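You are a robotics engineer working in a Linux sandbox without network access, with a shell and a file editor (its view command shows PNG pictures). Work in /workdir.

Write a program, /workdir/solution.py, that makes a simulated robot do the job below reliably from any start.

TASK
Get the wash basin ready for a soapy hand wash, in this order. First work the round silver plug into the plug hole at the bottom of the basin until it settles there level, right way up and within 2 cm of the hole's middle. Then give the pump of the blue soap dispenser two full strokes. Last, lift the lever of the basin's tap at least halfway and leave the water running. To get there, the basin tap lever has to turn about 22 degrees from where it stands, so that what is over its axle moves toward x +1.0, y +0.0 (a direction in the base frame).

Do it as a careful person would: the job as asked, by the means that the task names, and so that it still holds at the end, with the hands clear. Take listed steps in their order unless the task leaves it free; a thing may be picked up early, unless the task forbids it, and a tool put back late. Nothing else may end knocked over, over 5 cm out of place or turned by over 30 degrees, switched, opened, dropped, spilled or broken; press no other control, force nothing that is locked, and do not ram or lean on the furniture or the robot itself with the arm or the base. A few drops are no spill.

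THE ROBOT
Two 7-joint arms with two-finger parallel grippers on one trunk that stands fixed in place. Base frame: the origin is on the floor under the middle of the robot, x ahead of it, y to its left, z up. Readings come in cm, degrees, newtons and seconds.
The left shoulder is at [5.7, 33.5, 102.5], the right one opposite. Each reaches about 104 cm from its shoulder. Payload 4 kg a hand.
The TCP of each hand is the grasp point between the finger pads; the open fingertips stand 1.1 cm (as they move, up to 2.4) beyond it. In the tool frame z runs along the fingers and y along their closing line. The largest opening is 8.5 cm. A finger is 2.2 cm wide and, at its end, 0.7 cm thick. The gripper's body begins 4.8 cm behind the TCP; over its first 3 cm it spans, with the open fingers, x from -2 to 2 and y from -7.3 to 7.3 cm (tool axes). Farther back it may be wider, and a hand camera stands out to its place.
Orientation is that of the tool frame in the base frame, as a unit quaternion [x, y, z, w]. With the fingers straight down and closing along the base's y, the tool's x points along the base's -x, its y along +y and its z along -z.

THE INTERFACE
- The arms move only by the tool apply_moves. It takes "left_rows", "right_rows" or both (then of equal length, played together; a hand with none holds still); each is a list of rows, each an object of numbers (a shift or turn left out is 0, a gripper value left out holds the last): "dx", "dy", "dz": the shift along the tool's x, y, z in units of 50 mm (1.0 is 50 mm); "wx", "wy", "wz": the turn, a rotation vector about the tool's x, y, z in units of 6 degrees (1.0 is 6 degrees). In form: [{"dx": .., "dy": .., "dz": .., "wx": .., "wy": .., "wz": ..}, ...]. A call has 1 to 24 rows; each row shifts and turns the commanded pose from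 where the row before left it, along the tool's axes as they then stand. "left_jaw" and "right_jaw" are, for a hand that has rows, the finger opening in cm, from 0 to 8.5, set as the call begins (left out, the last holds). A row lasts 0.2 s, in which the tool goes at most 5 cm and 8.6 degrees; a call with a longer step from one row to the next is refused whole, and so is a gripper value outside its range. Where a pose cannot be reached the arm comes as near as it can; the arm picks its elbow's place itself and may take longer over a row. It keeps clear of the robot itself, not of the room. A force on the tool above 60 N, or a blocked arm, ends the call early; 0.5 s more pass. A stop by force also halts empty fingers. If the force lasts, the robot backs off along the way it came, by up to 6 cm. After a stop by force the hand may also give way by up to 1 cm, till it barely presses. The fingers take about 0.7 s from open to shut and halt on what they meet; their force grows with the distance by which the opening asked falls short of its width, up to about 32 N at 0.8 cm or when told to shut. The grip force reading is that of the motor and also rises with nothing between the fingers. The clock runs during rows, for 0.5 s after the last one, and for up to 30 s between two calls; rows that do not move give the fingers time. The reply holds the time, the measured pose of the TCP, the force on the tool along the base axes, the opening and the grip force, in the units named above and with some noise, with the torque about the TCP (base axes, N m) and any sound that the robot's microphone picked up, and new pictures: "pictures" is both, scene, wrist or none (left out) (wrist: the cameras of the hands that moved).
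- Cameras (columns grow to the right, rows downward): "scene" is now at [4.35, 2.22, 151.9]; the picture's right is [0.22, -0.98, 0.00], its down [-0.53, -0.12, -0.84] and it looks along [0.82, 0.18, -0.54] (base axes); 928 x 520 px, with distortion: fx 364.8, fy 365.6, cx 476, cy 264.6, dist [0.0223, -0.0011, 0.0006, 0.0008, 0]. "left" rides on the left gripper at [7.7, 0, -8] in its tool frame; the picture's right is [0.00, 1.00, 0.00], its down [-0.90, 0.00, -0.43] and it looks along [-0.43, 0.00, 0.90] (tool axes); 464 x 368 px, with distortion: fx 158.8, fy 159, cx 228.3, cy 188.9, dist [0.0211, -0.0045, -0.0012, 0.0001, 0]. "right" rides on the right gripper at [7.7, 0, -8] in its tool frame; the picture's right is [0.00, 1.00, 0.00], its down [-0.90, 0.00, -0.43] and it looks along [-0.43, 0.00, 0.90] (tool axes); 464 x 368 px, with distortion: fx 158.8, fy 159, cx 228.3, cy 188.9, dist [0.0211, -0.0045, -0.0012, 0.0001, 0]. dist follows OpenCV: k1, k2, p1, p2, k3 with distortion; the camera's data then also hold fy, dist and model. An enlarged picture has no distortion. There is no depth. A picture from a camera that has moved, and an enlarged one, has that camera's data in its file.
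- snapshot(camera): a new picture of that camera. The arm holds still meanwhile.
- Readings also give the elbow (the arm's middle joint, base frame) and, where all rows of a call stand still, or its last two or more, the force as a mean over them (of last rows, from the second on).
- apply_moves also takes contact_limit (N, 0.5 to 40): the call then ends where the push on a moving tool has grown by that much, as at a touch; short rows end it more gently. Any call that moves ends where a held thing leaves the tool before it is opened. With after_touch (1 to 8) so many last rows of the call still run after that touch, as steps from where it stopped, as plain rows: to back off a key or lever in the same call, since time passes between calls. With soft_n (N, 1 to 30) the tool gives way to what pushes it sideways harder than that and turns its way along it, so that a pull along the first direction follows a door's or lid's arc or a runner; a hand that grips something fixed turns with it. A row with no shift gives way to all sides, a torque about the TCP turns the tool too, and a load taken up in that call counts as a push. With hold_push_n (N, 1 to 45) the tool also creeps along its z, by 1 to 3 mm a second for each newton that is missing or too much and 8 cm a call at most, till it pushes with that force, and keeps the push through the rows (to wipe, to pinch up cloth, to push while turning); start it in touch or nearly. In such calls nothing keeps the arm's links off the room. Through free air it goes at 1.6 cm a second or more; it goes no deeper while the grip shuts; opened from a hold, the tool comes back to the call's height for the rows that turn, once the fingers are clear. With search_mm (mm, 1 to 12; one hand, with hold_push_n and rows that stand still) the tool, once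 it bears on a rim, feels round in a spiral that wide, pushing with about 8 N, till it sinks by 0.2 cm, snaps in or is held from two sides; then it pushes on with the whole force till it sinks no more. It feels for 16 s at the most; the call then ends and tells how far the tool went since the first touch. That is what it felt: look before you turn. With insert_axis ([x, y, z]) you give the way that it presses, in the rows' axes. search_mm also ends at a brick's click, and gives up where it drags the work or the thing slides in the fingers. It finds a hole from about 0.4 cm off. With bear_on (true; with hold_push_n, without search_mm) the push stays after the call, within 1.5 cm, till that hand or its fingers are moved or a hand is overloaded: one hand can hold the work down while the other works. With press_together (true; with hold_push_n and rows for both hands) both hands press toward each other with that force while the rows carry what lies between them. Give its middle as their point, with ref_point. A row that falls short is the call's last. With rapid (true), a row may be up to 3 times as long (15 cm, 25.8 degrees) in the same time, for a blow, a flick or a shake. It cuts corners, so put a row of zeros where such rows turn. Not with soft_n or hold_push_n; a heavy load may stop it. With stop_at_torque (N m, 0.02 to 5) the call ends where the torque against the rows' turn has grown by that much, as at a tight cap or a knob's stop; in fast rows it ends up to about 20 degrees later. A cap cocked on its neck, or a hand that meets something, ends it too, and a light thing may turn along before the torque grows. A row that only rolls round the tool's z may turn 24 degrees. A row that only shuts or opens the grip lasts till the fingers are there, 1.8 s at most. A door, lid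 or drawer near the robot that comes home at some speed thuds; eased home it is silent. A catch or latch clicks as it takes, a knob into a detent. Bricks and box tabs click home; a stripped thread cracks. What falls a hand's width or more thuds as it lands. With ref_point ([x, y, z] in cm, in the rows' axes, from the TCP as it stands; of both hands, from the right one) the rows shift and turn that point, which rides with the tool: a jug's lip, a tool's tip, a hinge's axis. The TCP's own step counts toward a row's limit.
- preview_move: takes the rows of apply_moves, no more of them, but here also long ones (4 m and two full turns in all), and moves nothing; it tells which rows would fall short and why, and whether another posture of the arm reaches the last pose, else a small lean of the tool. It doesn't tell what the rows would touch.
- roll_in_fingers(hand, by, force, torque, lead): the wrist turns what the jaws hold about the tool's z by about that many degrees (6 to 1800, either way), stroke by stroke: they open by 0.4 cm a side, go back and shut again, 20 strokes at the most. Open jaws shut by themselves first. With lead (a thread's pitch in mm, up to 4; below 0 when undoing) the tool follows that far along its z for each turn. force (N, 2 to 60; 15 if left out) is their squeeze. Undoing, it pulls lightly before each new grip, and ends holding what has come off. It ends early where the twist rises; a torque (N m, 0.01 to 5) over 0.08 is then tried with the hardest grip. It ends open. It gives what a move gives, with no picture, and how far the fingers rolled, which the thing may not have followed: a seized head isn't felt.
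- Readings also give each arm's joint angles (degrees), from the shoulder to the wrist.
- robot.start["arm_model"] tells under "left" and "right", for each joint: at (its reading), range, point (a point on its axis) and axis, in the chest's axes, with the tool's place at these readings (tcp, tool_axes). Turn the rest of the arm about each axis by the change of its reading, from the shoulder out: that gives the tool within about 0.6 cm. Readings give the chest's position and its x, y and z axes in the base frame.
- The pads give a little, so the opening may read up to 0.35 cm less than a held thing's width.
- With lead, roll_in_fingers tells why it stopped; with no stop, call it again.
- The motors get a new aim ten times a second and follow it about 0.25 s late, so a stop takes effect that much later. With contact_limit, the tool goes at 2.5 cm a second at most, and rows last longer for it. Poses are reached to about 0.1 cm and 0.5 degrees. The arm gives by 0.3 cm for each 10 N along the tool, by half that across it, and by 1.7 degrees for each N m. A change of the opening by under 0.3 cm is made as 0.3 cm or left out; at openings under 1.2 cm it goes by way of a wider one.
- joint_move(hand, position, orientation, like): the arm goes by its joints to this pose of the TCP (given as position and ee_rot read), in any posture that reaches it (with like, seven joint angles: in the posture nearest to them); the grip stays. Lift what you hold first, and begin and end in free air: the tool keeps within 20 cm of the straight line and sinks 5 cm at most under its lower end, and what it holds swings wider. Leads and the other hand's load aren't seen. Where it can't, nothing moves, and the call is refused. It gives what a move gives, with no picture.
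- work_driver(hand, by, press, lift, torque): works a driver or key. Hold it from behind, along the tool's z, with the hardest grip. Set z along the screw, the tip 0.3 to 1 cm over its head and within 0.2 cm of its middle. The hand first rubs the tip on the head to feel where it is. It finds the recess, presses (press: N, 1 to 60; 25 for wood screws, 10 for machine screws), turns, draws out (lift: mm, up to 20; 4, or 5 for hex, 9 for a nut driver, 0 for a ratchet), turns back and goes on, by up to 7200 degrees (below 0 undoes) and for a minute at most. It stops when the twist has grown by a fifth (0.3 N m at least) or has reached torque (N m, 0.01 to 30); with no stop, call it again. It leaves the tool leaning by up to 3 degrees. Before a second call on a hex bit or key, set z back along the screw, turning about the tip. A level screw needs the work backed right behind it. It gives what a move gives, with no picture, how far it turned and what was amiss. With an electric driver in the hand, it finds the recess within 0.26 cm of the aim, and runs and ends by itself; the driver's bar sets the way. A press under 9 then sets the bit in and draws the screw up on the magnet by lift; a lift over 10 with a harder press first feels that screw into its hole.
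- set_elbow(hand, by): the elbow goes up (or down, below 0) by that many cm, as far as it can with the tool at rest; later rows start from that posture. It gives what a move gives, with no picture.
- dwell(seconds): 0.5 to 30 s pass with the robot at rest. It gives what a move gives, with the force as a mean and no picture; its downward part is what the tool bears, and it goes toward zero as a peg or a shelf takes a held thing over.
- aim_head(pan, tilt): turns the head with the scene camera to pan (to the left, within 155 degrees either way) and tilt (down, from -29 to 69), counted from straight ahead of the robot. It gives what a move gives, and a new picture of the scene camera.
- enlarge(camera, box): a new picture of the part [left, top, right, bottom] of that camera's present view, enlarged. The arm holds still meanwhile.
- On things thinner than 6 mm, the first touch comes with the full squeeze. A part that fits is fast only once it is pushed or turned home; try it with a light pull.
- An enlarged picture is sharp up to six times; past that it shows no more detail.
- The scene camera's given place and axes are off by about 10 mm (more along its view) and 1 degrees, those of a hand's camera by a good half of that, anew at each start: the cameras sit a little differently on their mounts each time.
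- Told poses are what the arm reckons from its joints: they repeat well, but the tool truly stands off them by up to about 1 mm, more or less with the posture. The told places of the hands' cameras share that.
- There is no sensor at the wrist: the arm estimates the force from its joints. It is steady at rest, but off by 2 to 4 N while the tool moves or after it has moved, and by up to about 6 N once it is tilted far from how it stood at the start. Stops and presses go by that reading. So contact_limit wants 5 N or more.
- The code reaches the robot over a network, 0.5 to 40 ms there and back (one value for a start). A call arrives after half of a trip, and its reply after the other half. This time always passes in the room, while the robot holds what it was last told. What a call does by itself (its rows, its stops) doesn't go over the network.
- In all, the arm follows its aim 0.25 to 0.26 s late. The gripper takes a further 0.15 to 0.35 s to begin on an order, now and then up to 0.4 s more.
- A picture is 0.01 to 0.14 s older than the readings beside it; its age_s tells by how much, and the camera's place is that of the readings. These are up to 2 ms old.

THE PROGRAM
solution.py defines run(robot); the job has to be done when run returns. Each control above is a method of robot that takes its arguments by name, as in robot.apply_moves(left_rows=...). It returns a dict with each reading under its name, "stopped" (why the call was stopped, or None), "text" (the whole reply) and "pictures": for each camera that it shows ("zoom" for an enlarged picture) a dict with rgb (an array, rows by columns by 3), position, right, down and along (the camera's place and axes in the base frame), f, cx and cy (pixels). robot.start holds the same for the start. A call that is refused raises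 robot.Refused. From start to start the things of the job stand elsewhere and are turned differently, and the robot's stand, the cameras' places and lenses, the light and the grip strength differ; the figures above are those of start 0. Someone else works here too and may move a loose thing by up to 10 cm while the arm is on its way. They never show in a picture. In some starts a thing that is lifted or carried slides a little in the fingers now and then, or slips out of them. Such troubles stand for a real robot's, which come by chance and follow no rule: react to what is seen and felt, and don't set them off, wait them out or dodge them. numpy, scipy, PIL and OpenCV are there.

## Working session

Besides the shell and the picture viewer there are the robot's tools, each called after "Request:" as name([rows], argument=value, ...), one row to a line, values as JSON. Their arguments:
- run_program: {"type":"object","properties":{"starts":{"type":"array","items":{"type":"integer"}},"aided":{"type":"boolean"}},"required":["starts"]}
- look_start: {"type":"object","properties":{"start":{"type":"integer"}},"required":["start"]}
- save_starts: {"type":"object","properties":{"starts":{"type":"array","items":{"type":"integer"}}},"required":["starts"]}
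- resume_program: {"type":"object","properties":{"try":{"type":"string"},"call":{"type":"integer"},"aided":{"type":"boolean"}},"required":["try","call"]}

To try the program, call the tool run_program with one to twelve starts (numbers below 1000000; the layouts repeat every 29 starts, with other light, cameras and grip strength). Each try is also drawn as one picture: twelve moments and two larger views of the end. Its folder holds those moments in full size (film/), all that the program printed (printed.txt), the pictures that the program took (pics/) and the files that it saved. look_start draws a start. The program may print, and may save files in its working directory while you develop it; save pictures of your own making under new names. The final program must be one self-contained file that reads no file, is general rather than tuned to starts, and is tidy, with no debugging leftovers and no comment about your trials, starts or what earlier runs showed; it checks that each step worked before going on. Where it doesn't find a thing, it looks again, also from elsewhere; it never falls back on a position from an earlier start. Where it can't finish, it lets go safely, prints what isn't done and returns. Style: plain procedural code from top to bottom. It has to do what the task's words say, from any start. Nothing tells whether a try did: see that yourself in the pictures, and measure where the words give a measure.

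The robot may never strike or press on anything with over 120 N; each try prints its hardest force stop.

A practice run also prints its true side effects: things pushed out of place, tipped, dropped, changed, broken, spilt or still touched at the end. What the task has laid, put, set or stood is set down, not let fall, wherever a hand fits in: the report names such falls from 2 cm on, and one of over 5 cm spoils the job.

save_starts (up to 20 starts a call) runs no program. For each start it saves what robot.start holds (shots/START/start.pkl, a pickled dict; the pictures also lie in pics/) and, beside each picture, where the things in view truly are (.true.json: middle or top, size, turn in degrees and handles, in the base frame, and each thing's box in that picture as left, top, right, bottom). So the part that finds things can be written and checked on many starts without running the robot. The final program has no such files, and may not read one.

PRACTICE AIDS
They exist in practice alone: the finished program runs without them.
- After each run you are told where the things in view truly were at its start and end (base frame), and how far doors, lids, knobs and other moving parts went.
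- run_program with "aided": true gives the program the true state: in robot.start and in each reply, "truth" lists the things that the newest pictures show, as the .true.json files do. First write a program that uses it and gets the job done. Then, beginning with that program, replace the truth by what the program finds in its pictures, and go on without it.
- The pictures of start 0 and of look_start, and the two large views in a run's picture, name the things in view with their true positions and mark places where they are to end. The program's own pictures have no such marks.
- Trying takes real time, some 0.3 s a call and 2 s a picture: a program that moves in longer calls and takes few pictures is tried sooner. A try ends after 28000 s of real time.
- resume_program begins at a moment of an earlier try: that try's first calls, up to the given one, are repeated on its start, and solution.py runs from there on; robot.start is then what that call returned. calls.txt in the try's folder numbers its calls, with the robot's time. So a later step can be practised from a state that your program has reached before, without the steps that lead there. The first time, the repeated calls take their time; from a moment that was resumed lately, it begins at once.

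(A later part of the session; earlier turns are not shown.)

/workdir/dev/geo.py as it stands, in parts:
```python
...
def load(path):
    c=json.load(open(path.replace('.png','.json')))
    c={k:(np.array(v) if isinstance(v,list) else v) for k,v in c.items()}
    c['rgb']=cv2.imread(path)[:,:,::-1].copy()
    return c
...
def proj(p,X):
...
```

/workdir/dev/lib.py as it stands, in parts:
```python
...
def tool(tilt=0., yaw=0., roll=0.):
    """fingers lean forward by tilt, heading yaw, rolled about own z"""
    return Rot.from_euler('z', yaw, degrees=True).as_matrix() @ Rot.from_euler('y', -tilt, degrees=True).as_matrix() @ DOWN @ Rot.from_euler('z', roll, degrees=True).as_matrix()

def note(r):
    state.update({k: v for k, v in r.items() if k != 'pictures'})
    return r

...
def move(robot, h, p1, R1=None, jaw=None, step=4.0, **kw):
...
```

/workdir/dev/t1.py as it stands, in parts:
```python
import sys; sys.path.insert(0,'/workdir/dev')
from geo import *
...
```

View /workdir/runs/004_start0/film.png

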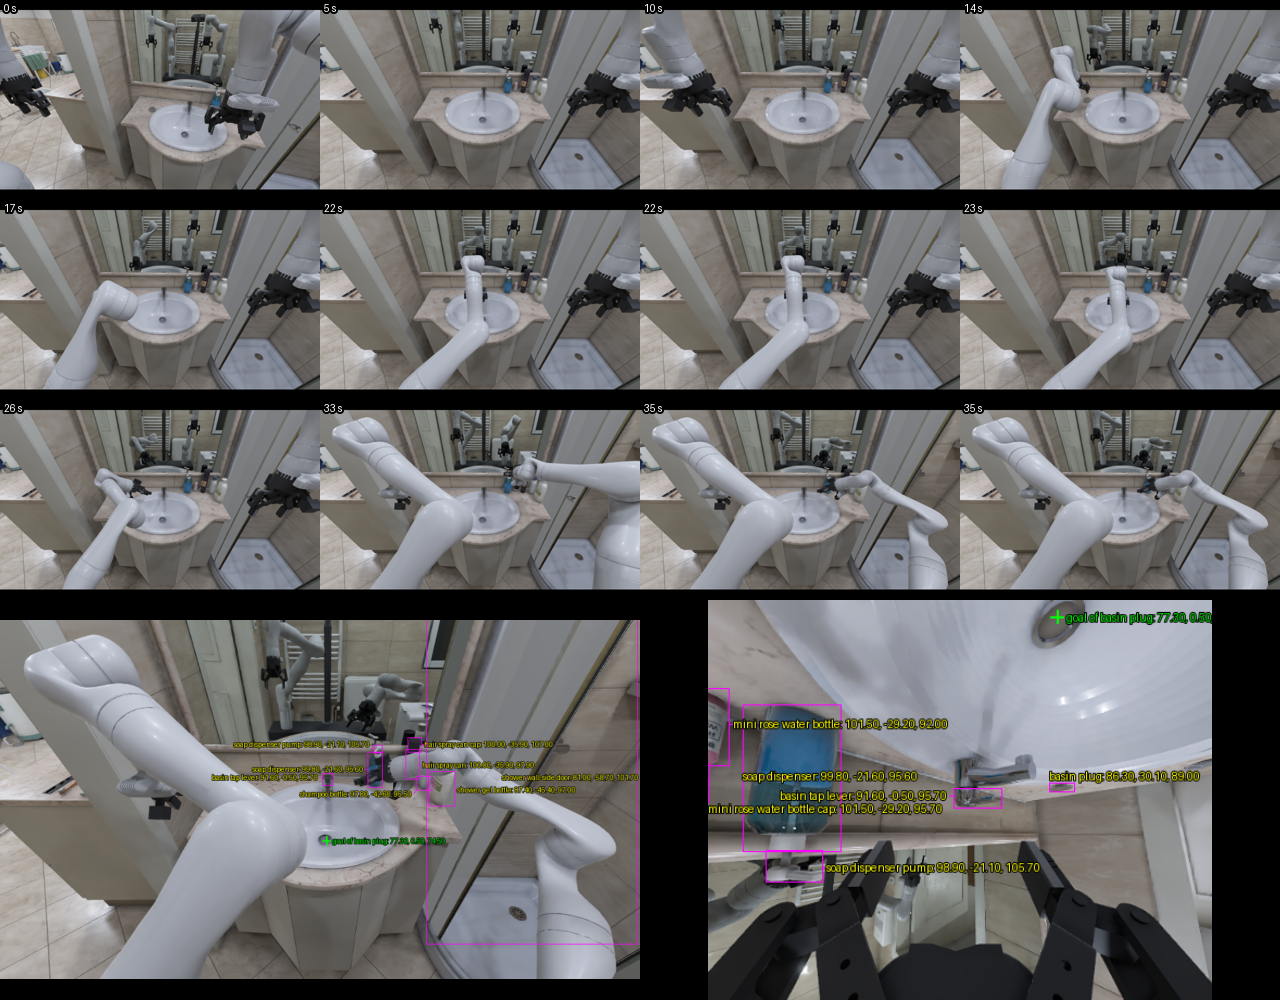

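```bash
cd /workdir; cat > dev/sheet.py <<'EOF'
import sys,cv2,numpy as np
# usage: sheet.py out cols width files...
out=sys.argv[1];cols=int(sys.argv[2]);w=int(sys.argv[3]);fs=sys.argv[4:]
ims=[]
for f in fs:
    im=cv2.imread(f); s=w/im.shape[1]; im=cv2.resize(im,None,fx=s,fy=s,interpolation=cv2.INTER_AREA if s<1 else cv2.INTER_CUBIC)
    cv2.putText(im,'/'.join(f.split('/')[-3:]).replace('pics/',''),(3,12),0,0.4,(0,255,255)); ims.append(im)
h=max(i.shape[0] for i in ims)
ims=[cv2.copyMakeBorder(i,0,h-i.shape[0],0,w-i.shape[1],0) for i in ims]
while len(ims)%cols: ims.append(np.zeros_like(ims[0]))
cv2.imwrite(out,np.vstack([np.hstack(ims[i:i+cols]) for i in range(0,len(ims),cols)]))
EOF
P=runs/004_start0/pics; python3 dev/sheet.py pics/a.png 2 800 $P/00[3-6]_zoom.png; python3 dev/sheet.py pics/b.png 3 600 $P/01[0269]_zoom.png $P/02[24]_zoom.png
```

```text
(no output)
```

View /workdir/pics/a.png

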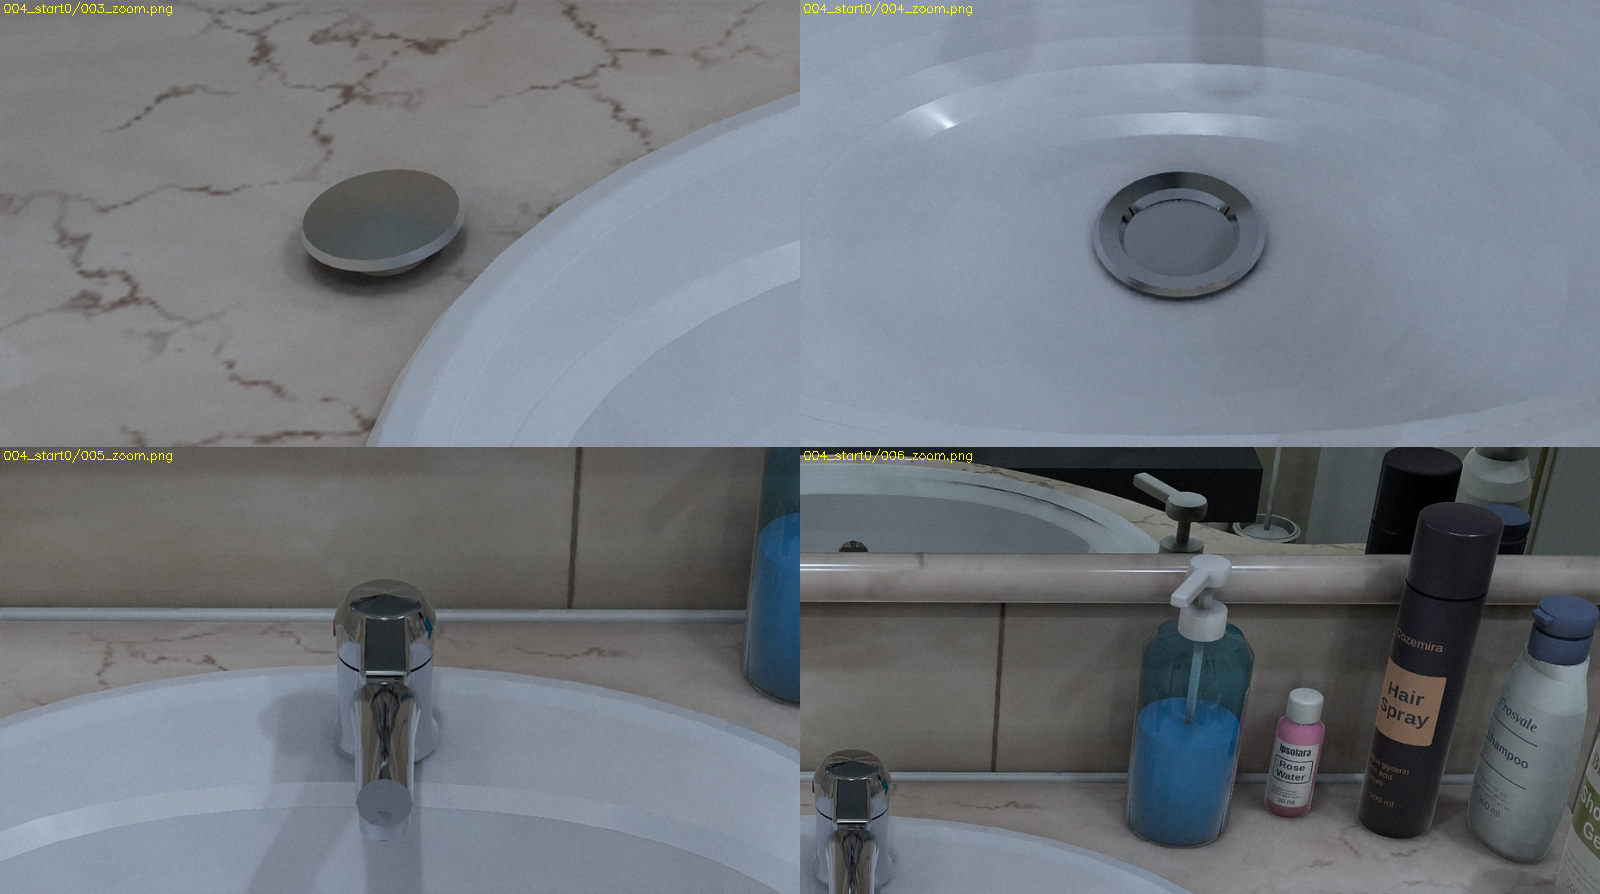

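View /workdir/pics/b.png

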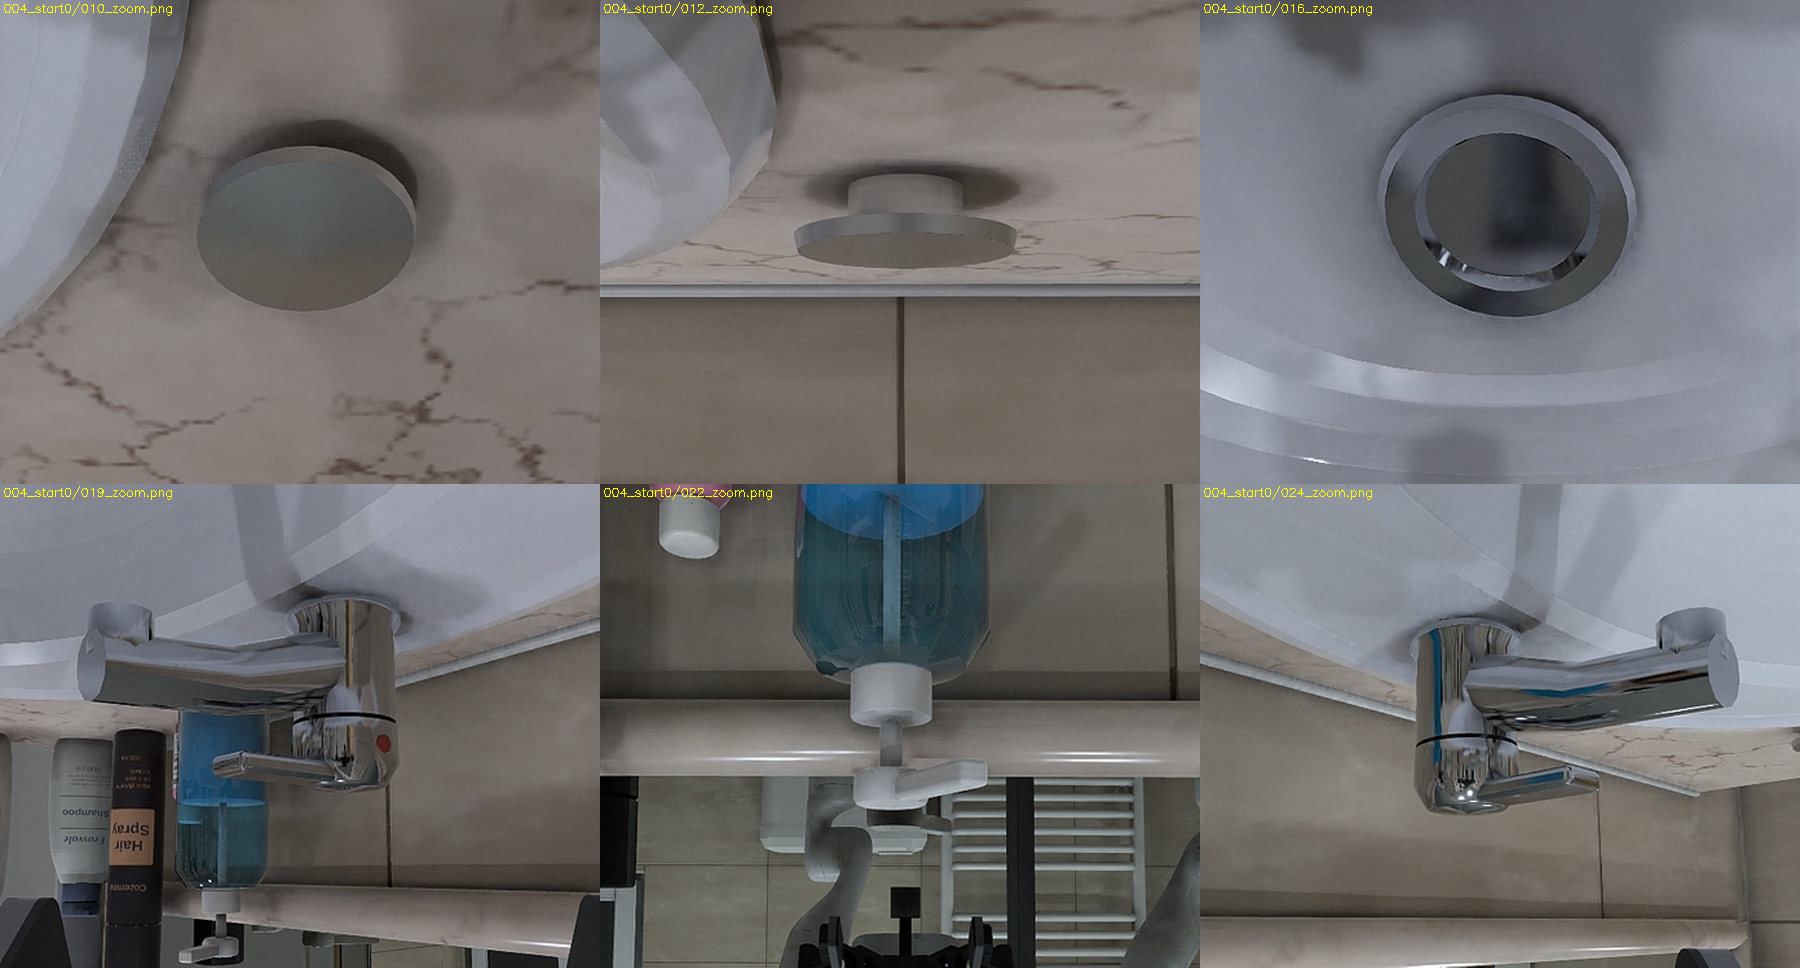

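```bash
cd /workdir; cat > dev/t2.py <<'EOF'
import sys; sys.path.insert(0,'/workdir/dev')
from geo import *
P='/workdir/runs/004_start0/pics/'
def plane(p,O,U,V,ur,vr,s):
    us=np.arange(ur[0],ur[1],s); vs=np.arange(vr[1],vr[0],-s)
    A,B=np.meshgrid(us,vs)
    X=np.array(O)+A[...,None]*np.array(U)+B[...,None]*np.array(V)
    uv=proj(p,X).astype(np.float32)
    im=cv2.remap(p['rgb'],uv[...,0],uv[...,1],cv2.INTER_CUBIC)
    im=np.clip(im*1.3,0,255).astype(np.uint8)
    for u in range(int(np.ceil(ur[0])),int(ur[1])+1):
        c=int((u-ur[0])/s); cv2.putText(im,str(u),(c-8,12),0,0.35,(255,255,0))
        for v in range(int(np.ceil(vr[0])),int(vr[1])+1):
            r=int((vr[1]-v)/s); cv2.circle(im,(c,r),1,(255,0,0),-1)
            if u==int(np.ceil(ur[0])): cv2.putText(im,str(v),(0,r+4),0,0.35,(255,255,0))
    return im
if __name__=='__main__':
    a=plane(load(P+'019_zoom.png'),[0,-.5,0],[1,0,0],[0,0,1],(78,98),(86,100),0.025)
    b=plane(load(P+'024_zoom.png'),[0,-.5,0],[1,0,0],[0,0,1],(78,98),(86,100),0.025)
    c=plane(load(P+'012_zoom.png'),[86.3,0,0],[0,1,0],[0,0,1],(25,35),(86,93),0.0125)
    d=plane(load(P+'022_zoom.png'),[99.8,0,0],[0,1,0],[0,0,1],(-31,-11),(96,110),0.025)
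    cv2.imwrite('/workdir/pics/a.png',np.vstack([np.hstack([a,b]),np.hstack([c,d])])[:,:,::-1])
EOF
python3 dev/t2.py
```

```text
(no output)
```

View /workdir/pics/a.png

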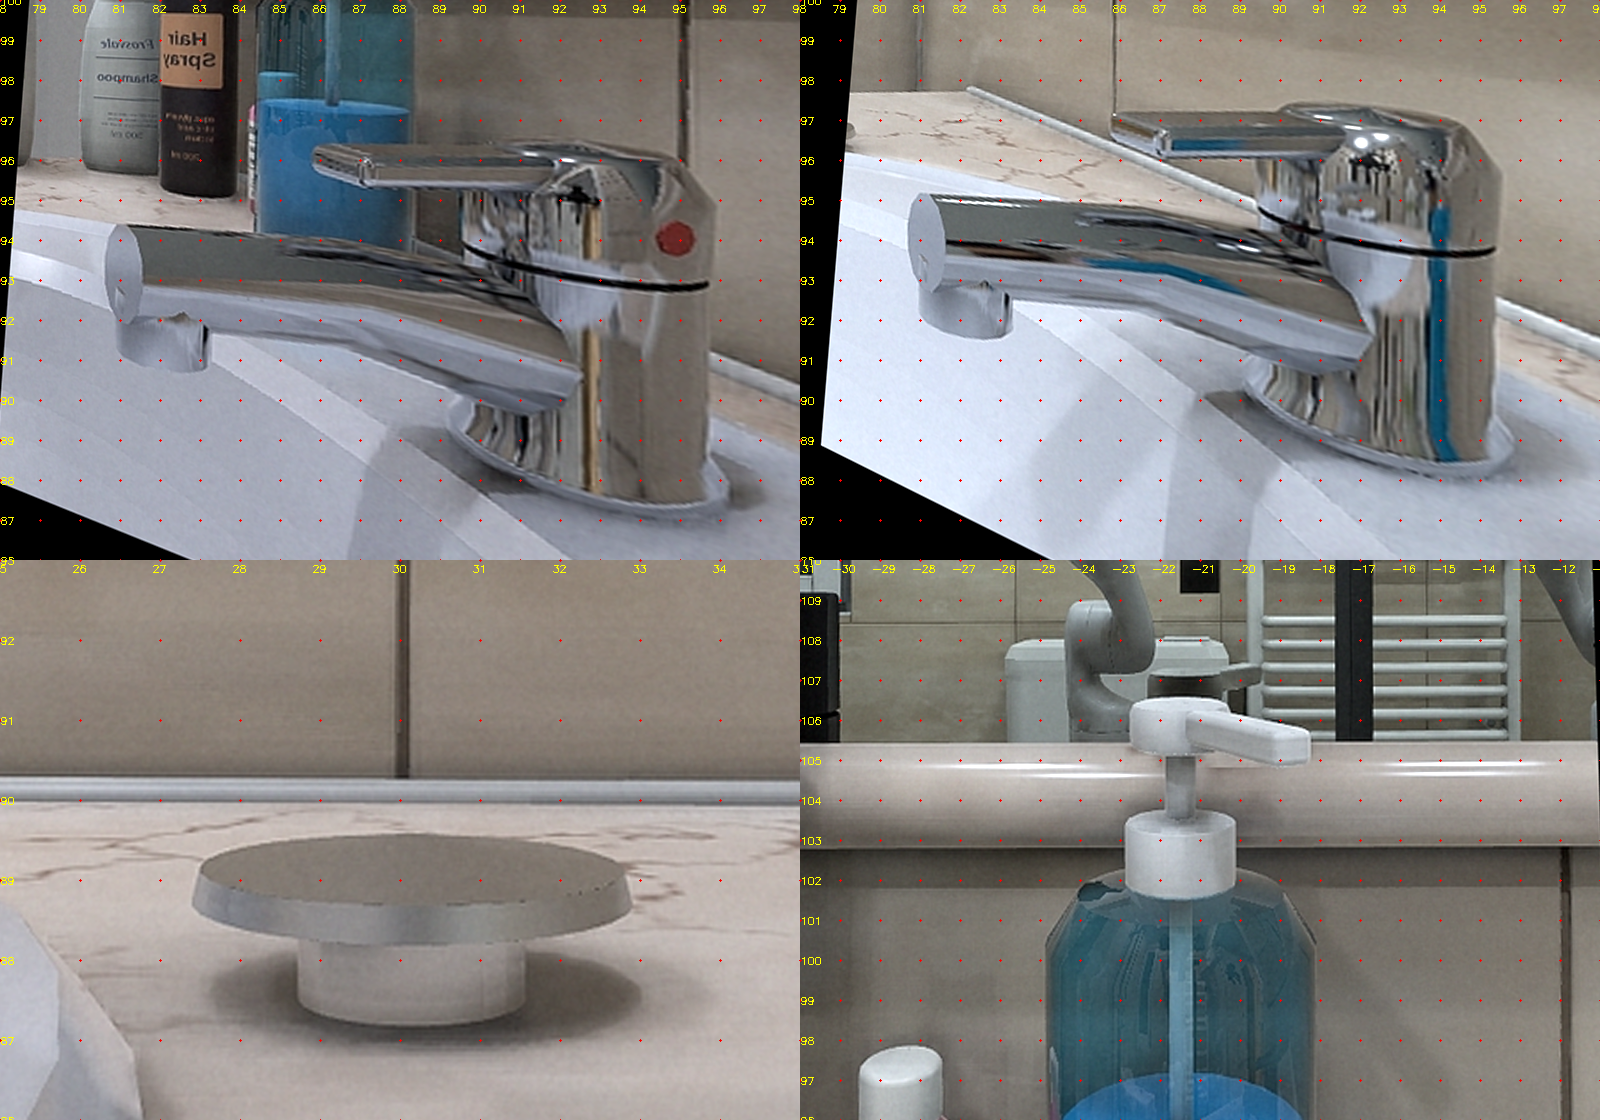

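```bash
cd /workdir; cat > dev/kin.py <<'EOF'
import numpy as np, pickle
from scipy.spatial.transform import Rotation as Rot
from scipy.optimize import least_squares
from lib import tool
M=pickle.load(open('/workdir/shots/0/start.pkl','rb'))['arm_model']
def fk(h,q):
    m=M[h]; R=np.eye(3); t=np.array([0,0,102.5]); pts=[]
    for a0,a,p,ax in zip(m['at'],q,m['point'],m['axis']):
        p=np.array(p); pts.append(R@p+t)
        r=Rot.from_rotvec(np.array(ax)/np.linalg.norm(ax)*np.radians(a-a0)).as_matrix()
        t=R@(p-r@p)+t; R=R@r
    return R@np.array(m['tcp'])+t, R@np.array(m['tool_axes']).T, np.array(pts)
def ik(h,p,R,q0=(0,40,0,60,0,40,0),w=0.02):
    lo,hi=np.array(M[h]['range']).T
    def f(q):
        P,Q,_=fk(h,q)
        return np.r_[(P-p)*5,Rot.from_matrix(Q.T@R).as_rotvec()*150,w*q[2]]
    s=least_squares(f,q0,bounds=(lo,hi)); P,Q,pts=fk(h,s.x)
    return s.x,np.linalg.norm(P-p),pts
if __name__=='__main__':
    np.set_printoptions(suppress=True,precision=0,linewidth=200)
    for h,p,t,y in [('left',(45,30,115),35,0),('left',(86,30,90.5),35,0),('left',(92.5,32,90.5),35,0),('left',(92.5,32,90.5),45,0),('left',(101,35,90.5),50,0),('left',(101,35,90.5),55,0),('left',(90,35,100),50,0),('left',(70,49,90.5),35,0),('left',(70,49,90.5),35,15),
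        ('left',(77,-9.5,76),35,-30),('left',(77,-9.5,76),30,-30),('left',(77,5,76),35,-20),('left',(77,5,76),35,0),('left',(77,-9.5,76),35,0),('left',(74,-9.5,96),35,-30),
        ('right',(84,-2,90.5),35,20),('right',(84,-2,90.5),45,20),('right',(62,-45,76),35,-10),('right',(62,-45,76),45,-10),
        ('right',(99,-9.5,108),60,15),('right',(99,-9.5,108),70,15),('right',(99,-9.5,112),70,15),('right',(99,-9.5,108),75,0),('right',(99,-31,108),70,0),('right',(84,-62,108),70,-20),('right',(84,-62,108),70,0),
        ('right',(87,4.5,97),55,0),('right',(87,4.5,97),65,0),('right',(88,4.5,100),45,0),('left',(87,-10.5,97),65,0),('left',(87,-3,97),55,0),('left',(88,-3,100),45,0),('right',(72,-45,97),60,0)]:
        q,e,pts=ik(h,np.array(p,float),tool(t,y,180))
        print(h,p,t,y,'q',q,'err %.1f'%e,'elbow',pts[3],'wrist',pts[5],'d %.1f'%np.linalg.norm(pts[5]-pts[1]))
EOF
cd dev; python3 kin.py; cat > t3.py <<'EOF'
from geo import *
from t2 import plane
P='/workdir/runs/004_start0/pics/'
a=plane(load(P+'016_zoom.png'),[0,0,74.5],[0,-1,0],[1,0,0],(-6,6),(71,83),0.02)
b=plane(load(P+'004_zoom.png'),[0,0,74.5],[0,-1,0],[1,0,0],(-6,6),(71,83),0.02)
c=cv2.resize(load(P+'014_left.png')['rgb'],None,fx=600/368,fy=600/368)
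cv2.imwrite('/workdir/pics/a.png',np.hstack([a,b,c])[:,:,::-1])
EOF
python3 t3.py
```

```text
left (45, 30, 115) 35 0 q [  8. -14.  -0. 109.   6.  50. -10.] err 0.0 elbow [ -4.  35. 143.] wrist [ 27.  30. 140.] d 43.5
left (86, 30, 90.5) 35 0 q [ 3. 52.  0. 61.  3. 32. -5.] err 0.0 elbow [ 39.  32. 128.] wrist [ 68.  30. 116.] d 63.7
left (92.5, 32, 90.5) 35 0 q [ 1. 64.  0. 36.  1. 45. -1.] err 0.0 elbow [ 44.  33. 121.] wrist [ 75.  32. 116.] d 70.0
left (92.5, 32, 90.5) 45 0 q [ 1. 58.  0. 55.  1. 22. -2.] err 0.0 elbow [ 42.  33. 125.] wrist [ 71.  32. 112.] d 65.4
left (101, 35, 90.5) 50 0 q [-2. 73.  0. 25. -3. 32.  3.] err 0.0 elbow [ 46.  35. 115.] wrist [ 77.  35. 110.] d 71.7
left (101, 35, 90.5) 55 0 q [-2. 70.  0. 36. -4. 19.  5.] err 0.0 elbow [ 45.  35. 117.] wrist [ 76.  35. 108.] d 69.9
left (90, 35, 100) 50 0 q [-2. 47.  0. 63. -5. 19.  6.] err 0.0 elbow [ 37.  35. 131.] wrist [ 66.  35. 120.] d 62.8
left (70, 49, 90.5) 35 0 q [-19.  37.   0.  94. -35.  19.  50.] err 0.0 elbow [ 29.  42. 136.] wrist [ 52.  49. 116.] d 50.7
left (70, 49, 90.5) 35 15 q [-14.  36.   0.  96.   3.  14.  -4.] err 0.0 elbow [ 30.  39. 137.] wrist [ 53.  44. 116.] d 50.0
left (77, -9.5, 76) 35 -30 q [31. 67.  0. 56.  2. 21. -2.] err 0.0 elbow [ 40.  13. 119.] wrist [ 62.  -1. 101.] d 65.0
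left (77, -9.5, 76) 30 -30 q [31. 69.  0. 48.  1. 32. -2.] err 0.0 elbow [ 40.  13. 117.] wrist [ 64.  -2. 103.] d 67.3
left (77, 5, 76) 35 -20 q [22. 60. -0. 75.  6. 10. -8.] err 0.0 elbow [ 40.  20. 124.] wrist [ 60.  11. 101.] d 58.6
left (77, 5, 76) 35 0 q [ 28.  61.   0.  71.  45.  22. -67.] err 0.0 elbow [ 39.  16. 123.] wrist [ 59.   5. 101.] d 60.2
left (77, -9.5, 76) 35 0 q [ 38.  72.   0.  45.  34.  40. -60.] err 0.0 elbow [ 38.   9. 115.] wrist [ 59.  -9. 101.] d 68.1
left (74, -9.5, 96) 35 -30 q [32. 50. -0. 56.  2. 40. -4.] err 0.0 elbow [ 33.  16. 130.] wrist [ 59.  -1. 121.] d 65.2
right (84, -2, 90.5) 35 20 q [22. 59. -0. 47.  2. 39. -3.] err 0.0 elbow [ 40. -20. 124.] wrist [ 67.  -8. 116.] d 67.5
right (84, -2, 90.5) 45 20 q [22. 54.  0. 63.  5. 17. -6.] err 0.0 elbow [ 38. -21. 127.] wrist [ 63. -10. 112.] d 62.8
right (62, -45, 76) 35 -10 q [-13.  46.  -0. 117.   6. -18.  -3.] err 0.0 elbow [ 36. -41. 131.] wrist [ 45. -42. 101.] d 39.6
right (62, -45, 76) 45 -10 q [-14.  51.  -0. 124.   4. -40.  -1.] err 0.0 elbow [ 37. -41. 129.] wrist [ 40. -41.  98.] d 35.7
right (99, -9.5, 108) 60 15 q [14. 64.  0. 22. -2. 35.  2.] err 0.0 elbow [ 43. -25. 121.] wrist [ 73. -16. 123.] d 72.2
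right (99, -9.5, 108) 70 15 q [14. 59. -0. 42. -7.  9.  8.] err 0.0 elbow [ 41. -25. 124.] wrist [ 71. -17. 119.] d 68.8
right (99, -9.5, 112) 70 15 q [14. 58. -0. 37. -5. 15.  5.] err 0.0 elbow [ 41. -25. 125.] wrist [ 71. -17. 123.] d 69.8
right (99, -9.5, 108) 75 0 q [ 20.  61.   0.  42.  82.  20. -87.] err 0.0 elbow [ 41. -21. 123.] wrist [ 69. -10. 116.] d 68.7
right (99, -31, 108) 70 0 q [  2.  53.   0.  53.  24.   4. -25.] err 0.0 elbow [ 40. -33. 128.] wrist [ 70. -31. 119.] d 65.9
right (84, -62, 108) 70 -20 q [-21.  40.   0.  81.   4. -11.  -3.] err 0.0 elbow [ 31. -43. 135.] wrist [ 57. -52. 119.] d 56.5
right (84, -62, 108) 70 0 q [-31.  43.  -0.  74. -98.  29. 111.] err 0.0 elbow [ 31. -48. 133.] wrist [ 55. -62. 119.] d 59.1
right (87, 4.5, 97) 55 0 q [ 34.  61.   0.  44.  51.  36. -65.] err 0.0 elbow [ 37. -13. 123.] wrist [ 62.   4. 115.] d 68.2
right (87, 4.5, 97) 65 0 q [ 35.  60.   0.  55.  83.  32. -98.] err 0.0 elbow [ 36. -12. 124.] wrist [ 59.   5. 110.] d 65.3
right (88, 4.5, 100) 45 0 q [ 32.  73.  -0.   4.  24.  65. -35.] err 0.0 elbow [ 40. -12. 115.] wrist [ 66.   4. 122.] d 73.5
left (87, -10.5, 97) 65 0 q [ 39.  66.   0.  41.  71.  37. -86.] err 0.0 elbow [ 36.   9. 119.] wrist [ 59. -10. 110.] d 69.0
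left (87, -3, 97) 55 0 q [ 33.  59.   0.  48.  52.  34. -67.] err 0.0 elbow [ 37.  14. 124.] wrist [ 62.  -3. 115.] d 67.4
left (88, -3, 100) 45 0 q [ 31.  67.   0.  17.  25.  58. -37.] err 0.0 elbow [ 40.  14. 119.] wrist [ 66.  -3. 122.] d 72.7
right (72, -45, 97) 60 0 q [-17.  33.  -0. 112.  34. -27. -22.] err 0.0 elbow [ 27. -40. 138.] wrist [ 45. -45. 112.] d 42.2
```

View /workdir/pics/a.png

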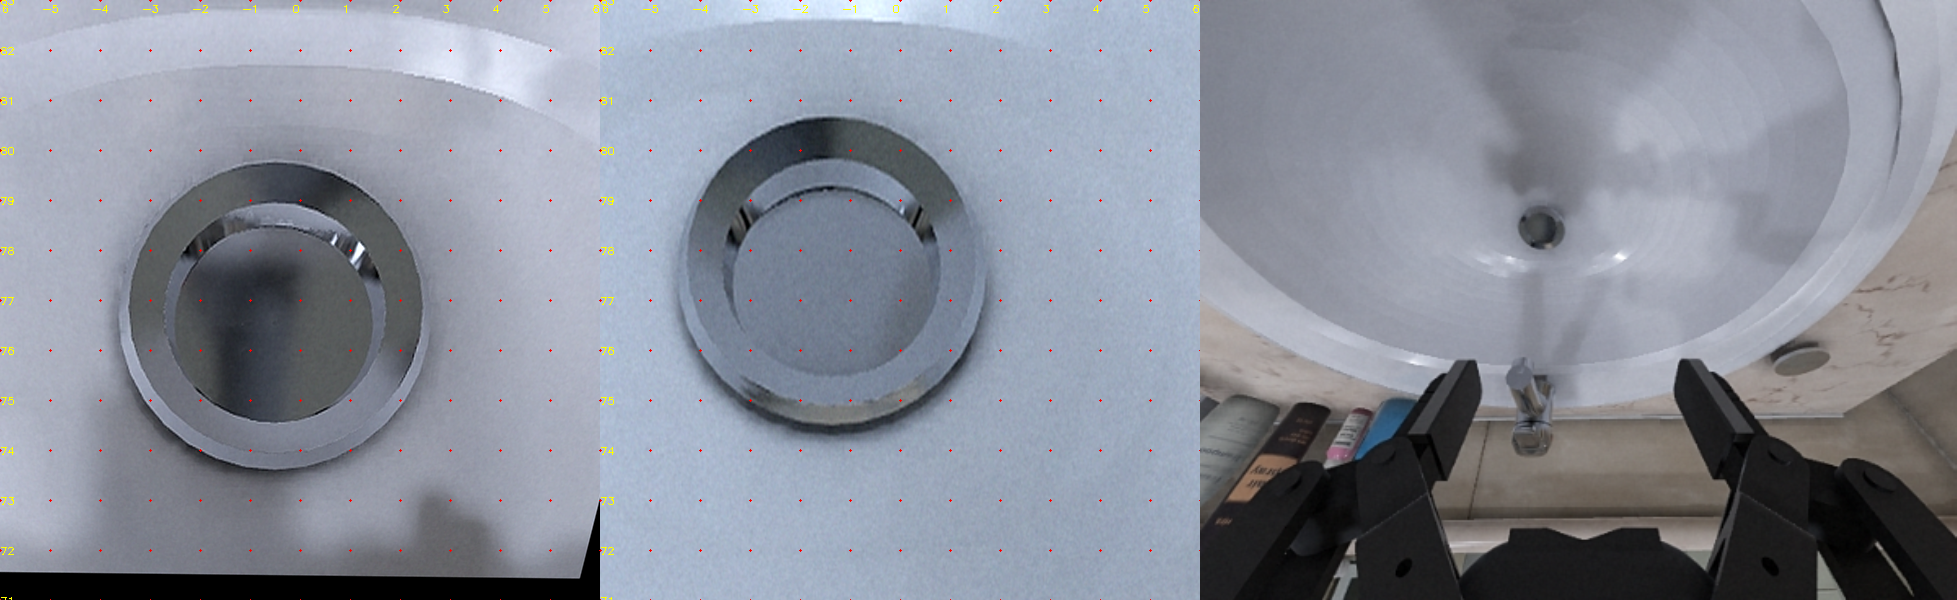

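```bash
cd /workdir; cat > dev/e2.py <<'EOF'
def jm(robot, h, p, R, like):
    r = note(robot.joint_move(hand=h, position=list(map(float, p)), orientation=list(map(float, Rot.from_matrix(R).as_quat())), like=like))
    print(h, 'joint', r[h + '_position'], r[h + '_joint angles'], r['stopped'], r['t'])
    return r

def tr(r):
    print('   truth', [(t['name'], t['centre'], t.get('tilt'), t.get('now')) for t in r.get('truth', []) if t['name'] in ('basin plug', 'soap dispenser pump', 'basin tap lever')])

def run(robot):
    note(robot.start)
    jm(robot, 'right', [40, -40, 115], tool(35, 0, 180), [0, -10, 0, 105, 0, 50, 0])
    jm(robot, 'left', [40, 38, 115], tool(35, 0, 180), [0, -10, 0, 105, 0, 50, 0])
    note(robot.aim_head(pan=0, tilt=38))
    P = np.array([86.3, 30.1, 89.7]); H = np.array([77.3, 0.5, 74.5])
    R = tool(35, 0, 180); z = R[:, 2]
    r = move(robot, 'left', P + [-3, 0, 16], R, pictures='wrist')
    r = move(robot, 'left', P + [0, 0, 6] - 1.2 * z, R, pictures='wrist')
    robot.enlarge(camera='left', box=[130, 130, 330, 290])
    r = move(robot, 'left', P - 1.2 * z + [0, 0, 1.5], R, jaw=7.0)
    r = move(robot, 'left', P - 1.2 * z + [0, 0, -2], R, step=0.3, contact_limit=6)
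    print(r['text'])
    r = move(robot, 'left', P - 1.2 * z, R)
    r = note(robot.apply_moves(left_rows=[{}] * 5, left_jaw=0, pictures='both')); print(r['text']); tr(r)
    r = move(robot, 'left', P - 1.2 * z + [0, 0, 3.5], R, pictures='wrist'); tr(r)
    robot.enlarge(camera='left', box=[130, 130, 330, 290])
    R = tool(35, -22, 180); z = R[:, 2]
    r = move(robot, 'left', [76, 20, 94], R)
    r = move(robot, 'left', [70, 4, 82], R, pictures='both'); tr(r)
    r = move(robot, 'left', H - 1.2 * z + [-2, 0.8, 4.5], R, pictures='both'); tr(r)
    r = move(robot, 'left', H - 1.2 * z + [0, 0, 3.0], R, step=1, contact_limit=8, pictures='both'); tr(r)
    robot.enlarge(camera='left', box=[130, 130, 330, 290])
    r = move(robot, 'left', H - 1.2 * z + [0, 0, -1], R, step=0.3, contact_limit=6, pictures='both'); tr(r)
    print(r['text'])
    r = note(robot.apply_moves(left_rows=[{}] * 4, left_jaw=6.5, pictures='both')); print(r['text']); tr(r)
    r = move(robot, 'left', H - 1.2 * z + [-2, 0.8, 5.5], R, pictures='both'); tr(r)
    robot.enlarge(camera='left', box=[130, 130, 330, 290])
    r = move(robot, 'left', [66, 4, 98], R, pictures='both'); tr(r)
    r = move(robot, 'left', [45, 35, 112], tool(35, 0, 180), pictures='both'); tr(r)
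EOF
cat dev/lib.py dev/e2.py > solution.py
```

```text
(no output)
```

Request:
run_program(starts=[0], aided=true)

```text
start 0: the program ran to its end; ended at 47 s after 23 calls; force stops 0; side effects: none; picture: runs/005_start0/film.png
truly, at the start (base frame, cm): basin plug middle [86.3, 30.1, 89.0], turned 100.0 degrees; soap dispenser pump middle [98.9, -21.1, 105.7], slid to -0.0 (shut 0.0, open 1.4); basin tap lever middle [91.6, -0.5, 95.7], turned to -0.0 degrees (shut 0.0, open 28.0)
truly, at the end (base frame, cm): basin plug middle [94.6, 35.3, 89.0], turned 98.0 degrees; soap dispenser pump middle [98.9, -21.1, 105.7], slid to -0.0 (shut 0.0, open 1.4); basin tap lever middle [91.6, -0.5, 95.7], turned to -0.0 degrees (shut 0.0, open 28.0)
truly, parts that move: soap dispenser pump slides from 0 (shut) to 14 (open) mm: -0 at the start, -0 to -0 on the way, -0 at the end; basin tap lever turns from 0 (shut) to 28 (open) degrees: -0 at the start, -0 to -0 on the way, -0 at the end; vanity first door turns from 0 (shut) to 88 (open) degrees: 0 at the start, 0 to 0 on the way, 0 at the end; vanity centre door turns from 0 (shut) to 88 (open) degrees: 0 at the start, 0 to 0 on the way, 0 at the end; vanity second door turns from 0 (shut) to 88 (open) degrees: 0 at the start, 0 to 0 on the way, 0 at the end; vanity fourth door turns from 0 (shut) to 88 (open) degrees: 0 at the start, 0 to 0 on the way, 0 at the end
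ght_ee_rot: [0.953, 0.0, 0.302, 0.0]
right_ft_force: [-1.6, -1.0, -0.4]
right_wrist_torque: [0.11, -0.03, 0.01]
right_finger_gap: 8.51
right_grasp_force: 0.1
right_joint angles: [-2.9, -20.2, 12.5, 113.0, -6.0, 52.9, 18.0]
right_elbow: [-8.39, -32.8, 142.02]
left joints allow a turn about the tool's z of: [230.0, -220.0]
chest position: [-0.01, -0.01, 102.49]
chest axes: [[1.0, 0.0, 0.0], [0.0, 1.0, 0.0], [0.0, 0.0, 1.0]]
head pan, tilt: [0.1, 37.9]
stopped in row 7 (left hand): the force on the tool changed by as much as was asked; the commanded pose now lies on the row's line, as far along as the tool got
t: 40.5
left_position: [76.74, 0.83, 77.11]
left_ee_rot: [0.936, -0.183, 0.297, 0.057]
left_ft_force: [0.6, -0.3, -3.0]
left_mean force: [0.42, -0.17, -2.35]
left_wrist_torque: [-0.15, -0.43, 0.17]
left_finger_gap: 6.52
left_grasp_force: 0.1
left_joint angles: [27.1, 60.1, 4.1, 72.0, -4.8, 12.9, 0.1]
left_elbow: [38.72, 16.89, 123.39]
right_position: [40.0, -39.98, 114.99]
right_ee_rot: [0.953, 0.0, 0.302, 0.001]
right_ft_force: [-1.4, -0.8, -0.4]
right_mean force: [-1.36, -0.91, -0.38]
right_wrist_torque: [0.09, -0.01, 0.0]
right_finger_gap: 8.51
right_grasp_force: 0.0
right_joint angles: [-2.9, -20.2, 12.5, 113.0, -6.0, 52.9, 18.0]
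right_elbow: [-8.39, -32.8, 142.02]
left joints allow a turn about the tool's z of: [230.0, -220.0]
chest position: [-0.01, -0.01, 102.49]
chest axes: [[1.0, 0.0, 0.0], [0.0, 1.0, 0.0], [0.0, 0.0, 1.0]]
head pan, tilt: [0.1, 37.9]
   truth [('soap dispenser pump', [98.9, -21.1, 105.7], None, -0.0), ('basin tap lever', [91.6, -0.5, 95.7], None, -0.0)]
left move [74.66  1.56 80.98] err [-0.11  0.05  0.01] 0.21 F [-0.2, -1.1, -2.3] gap 6.52 elbow [36.51, 17.79, 127.1] [27.3, 54.0, 4.0, 77.5, -4.6, 13.5, 0.2] None
   truth [('soap dispenser pump', [98.9, -21.1, 105.7], None, -0.0), ('basin tap lever', [91.6, -0.5, 95.7], None, -0.0)]
left move [66.  4. 98.] err [0.05 0.   0.02] 0.22 F [0.8, 0.7, -1.7] gap 6.52 elbow [24.62, 22.09, 138.61] [31.8, 30.7, 7.4, 88.4, -2.6, 26.3, -2.6] None
   truth [('soap dispenser pump', [98.9, -21.1, 105.7], None, -0.0), ('basin tap lever', [91.6, -0.5, 95.7], None, -0.0)]
left move [ 45.  35. 112.] err [ 0.07 -0.06 -0.13] 0.26 F [0.3, 0.9, -2.5] gap 6.52 elbow [-3.39, 37.89, 143.19] [24.1, -14.9, 21.9, 115.0, 8.6, 44.1, -5.6] None
   truth [('basin plug', [94.6, 35.3, 89.0], 0, None), ('soap dispenser pump', [98.9, -21.1, 105.7], None, -0.0), ('basin tap lever', [91.6, -0.5, 95.7], None, -0.0)]
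```

```bash
cd /workdir/runs/005_start0; grep -E "move|joint \[|truth|stopped|left_ft|left_finger" printed.txt | cut -c1-220; cat calls.txt | tr '\n' ';'; ls pics | tr '\n' ' '; cd /workdir; P=runs/005_start0/pics; python3 dev/sheet.py pics/a.png 3 600 $P/00[45]_left.png $P/*zoom.png $P/018_scene.png
```

```text
right joint [40.01, -39.98, 114.98] [-2.9, -20.1, 12.5, 113.0, -6.0, 52.9, 18.0] None 7.1
left joint [40.0, 38.02, 115.04] [-0.9, -20.7, 9.9, 113.1, -4.0, 53.0, 12.7] None 15.2
left move [ 83.3  30.1 105.7] err [ 0.    0.06 -0.04] 0.24 F [1.6, 1.3, -3.4] gap 8.51 elbow [34.21, 30.99, 133.7] [5.1, 42.1, 5.7, 52.9, -3.0, 50.1, -0.9] None
left move [85.61 30.1  96.68] err [ 0.11  0.08 -0.07] 0.24 F [2.3, -0.1, -2.1] gap 8.51 elbow [37.61, 30.9, 130.2] [4.8, 48.7, 5.2, 56.6, -3.4, 39.7, -0.7] None
left move [85.61 30.1  92.18] err [-0.04 -0.14  0.06] 0.32 F [0.3, 0.9, -2.7] gap 7.05 elbow [38.5, 30.92, 129.1] [4.7, 50.7, 4.6, 60.9, -3.8, 33.4, -0.6] None
left move [85.61 30.1  88.68] err [-0.04 -0.04  1.31] 0.2 F [1.0, 1.2, -2.0] gap 7.05 elbow [39.1, 30.92, 128.28] [4.6, 52.0, 4.4, 62.6, -3.7, 30.3, -0.3] stopped in row 11 (left hand): the force on the tool changed by a
left_ft_force: [1.0, 1.2, -2.0]
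left_finger_gap: 7.05
stopped in row 11 (left hand): the force on the tool changed by as much as was asked; the commanded pose now lies on the row's line, as far along as the tool got
left move [85.61 30.1  90.68] err [0.01 0.05 0.02] 0.36 F [0.0, -0.1, -3.4] gap 7.05 elbow [39.08, 31.0, 128.4] [4.5, 51.8, 4.5, 61.3, -3.6, 32.3, -0.2] None
left_ft_force: [0.4, 0.1, -2.8]
left_finger_gap: 0.0
   truth [('basin plug', [94.6, 35.3, 89.0], 0, None), ('soap dispenser pump', [98.9, -21.1, 105.7], None, -0.0), ('basin tap lever', [91.6, -0.5, 95.7], None, -0.0)]
left move [85.61 30.1  94.18] err [-0.05 -0.05 -0.1 ] 0.17 F [1.5, 1.2, -3.9] gap 0.0 elbow [37.99, 31.0, 129.71] [4.6, 49.7, 4.7, 59.5, -3.5, 35.9, -0.5] None
   truth [('basin plug', [94.6, 35.3, 89.0], 0, None), ('soap dispenser pump', [98.9, -21.1, 105.7], None, -0.0), ('basin tap lever', [91.6, -0.5, 95.7], None, -0.0)]
left move [76. 20. 94.] err [-0.05  0.06  0.1 ] 0.21 F [-0.4, 1.7, -2.6] gap 0.0 elbow [32.88, 33.48, 134.9] [0.1, 39.8, -11.3, 80.6, -3.5, 26.0, 18.0] None
left move [70.  4. 82.] err [0.06 0.06 0.07] 0.2 F [0.7, 1.0, -2.1] gap 0.0 elbow [34.09, 19.19, 130.61] [27.2, 48.0, 3.6, 89.3, -4.6, 7.9, 0.7] None
   truth [('basin plug', [94.6, 35.3, 89.0], 0, None), ('soap dispenser pump', [98.9, -21.1, 105.7], None, -0.0), ('basin tap lever', [91.6, -0.5, 95.7], None, -0.0)]
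left move [74.66  1.56 79.98] err [-0.06 -0.19 -0.08] 0.38 F [1.3, 0.7, -1.5] gap 0.0 elbow [36.91, 17.4, 126.41] [27.6, 55.3, 4.2, 76.9, -4.8, 13.2, 0.0] None
   truth [('basin plug', [94.6, 35.3, 89.0], 0, None), ('soap dispenser pump', [98.9, -21.1, 105.7], None, -0.0), ('basin tap lever', [91.6, -0.5, 95.7], None, -0.0)]
left move [76.66  0.76 78.48] err [0.01 0.05 0.06] 0.21 F [0.4, -0.2, -3.4] gap 0.0 elbow [38.2, 17.01, 124.3] [27.2, 58.7, 4.3, 72.0, -4.8, 14.2, 0.1] None
   truth [('basin plug', [94.6, 35.3, 89.0], 0, None), ('soap dispenser pump', [98.9, -21.1, 105.7], None, -0.0), ('basin tap lever', [91.6, -0.5, 95.7], None, -0.0)]
left move [76.66  0.76 74.48] err [0.08 0.05 2.62] 0.24 F [0.2, -0.1, -1.4] gap 0.0 elbow [38.71, 16.79, 123.4] [27.1, 60.1, 4.1, 71.9, -4.8, 12.9, 0.1] stopped in row 7 (left hand): the force on the tool changed by as m
   truth [('soap dispenser pump', [98.9, -21.1, 105.7], None, -0.0), ('basin tap lever', [91.6, -0.5, 95.7], None, -0.0)]
left_ft_force: [0.2, -0.1, -1.4]
left_finger_gap: 0.0
stopped in row 7 (left hand): the force on the tool changed by as much as was asked; the commanded pose now lies on the row's line, as far along as the tool got
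left_ft_force: [0.6, -0.3, -3.0]
left_finger_gap: 6.52
   truth [('soap dispenser pump', [98.9, -21.1, 105.7], None, -0.0), ('basin tap lever', [91.6, -0.5, 95.7], None, -0.0)]
left move [74.66  1.56 80.98] err [-0.11  0.05  0.01] 0.21 F [-0.2, -1.1, -2.3] gap 6.52 elbow [36.51, 17.79, 127.1] [27.3, 54.0, 4.0, 77.5, -4.6, 13.5, 0.2] None
   truth [('soap dispenser pump', [98.9, -21.1, 105.7], None, -0.0), ('basin tap lever', [91.6, -0.5, 95.7], None, -0.0)]
left move [66.  4. 98.] err [0.05 0.   0.02] 0.22 F [0.8, 0.7, -1.7] gap 6.52 elbow [24.62, 22.09, 138.61] [31.8, 30.7, 7.4, 88.4, -2.6, 26.3, -2.6] None
   truth [('soap dispenser pump', [98.9, -21.1, 105.7], None, -0.0), ('basin tap lever', [91.6, -0.5, 95.7], None, -0.0)]
left move [ 45.  35. 112.] err [ 0.07 -0.06 -0.13] 0.26 F [0.3, 0.9, -2.5] gap 6.52 elbow [-3.39, 37.89, 143.19] [24.1, -14.9, 21.9, 115.0, 8.6, 44.1, -5.6] None
   truth [('basin plug', [94.6, 35.3, 89.0], 0, None), ('soap dispenser pump', [98.9, -21.1, 105.7], None, -0.0), ('basin tap lever', [91.6, -0.5, 95.7], None, -0.0)]
1 7.1 s joint_move;2 15.2 s joint_move;3 16.3 s aim_head;4 20.0 s apply_moves;5 21.9 s apply_moves;6 22.0 s enlarge;7 24.2 s apply_moves;8 27.0 s apply_moves;9 27.7 s apply_moves;10 30.1 s apply_moves;11 30.8 s apply_moves;12 30.9 s enlarge;13 32.3 s apply_moves;14 34.0 s apply_moves;15 35.0 s apply_moves;16 36.6 s apply_moves;17 36.6 s enlarge;18 38.6 s apply_moves;19 40.5 s apply_moves;20 41.5 s apply_moves;21 41.6 s enlarge;22 43.3 s apply_moves;23 46.6 s apply_moves;000_left.json 000_left.png 000_right.json 000_right.png 000_scene.json 000_scene.png 005_scene.json 005_scene.png 006_left.json 006_left.png 007_left.json 007_left.png 009_zoom.json 009_zoom.png 014_left.json 014_left.png 014_scene.json 014_scene.png 015_left.json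 015_left.png 016_zoom.json 016_zoom.png 018_left.json 018_left.png 018_scene.json 018_scene.png 019_left.json 019_left.png 019_scene.json 019_scene.png 020_left.json 020_left.png 020_scene.json 020_scene.png 021_zoom.json 021_zoom.png 022_left.json 022_left.png 022_scene.json 022_scene.png 023_left.json 023_left.png 023_scene.json 023_scene.png 024_left.json 024_left.png 024_scene.json 024_scene.png 025_zoom.json 025_zoom.png 026_left.json 026_left.png 026_scene.json 026_scene.png 027_left.json 027_left.png 027_scene.json 027_scene.png [ WARN:0@0.007] global loadsave.cpp:275 findDecoder imread_('runs/005_start0/pics/00[45]_left.png'): can't open/read file: check file path/integrity
Traceback (most recent call last):
  File "/workdir/dev/sheet.py", line 6, in <module>
    im=cv2.imread(f); s=w/im.shape[1]; im=cv2.resize(im,None,fx=s,fy=s,interpolation=cv2.INTER_AREA if s<1 else cv2.INTER_CUBIC)
                          ^^^^^^^^
AttributeError: 'NoneType' object has no attribute 'shape'
```

```bash
cd /workdir; P=runs/005_start0/pics; python3 dev/sheet.py pics/a.png 3 560 $P/005_scene.png $P/006_left.png $P/007_left.png $P/009_zoom.png $P/018_left.png $P/025_zoom.png
```

```text
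(no output)
```

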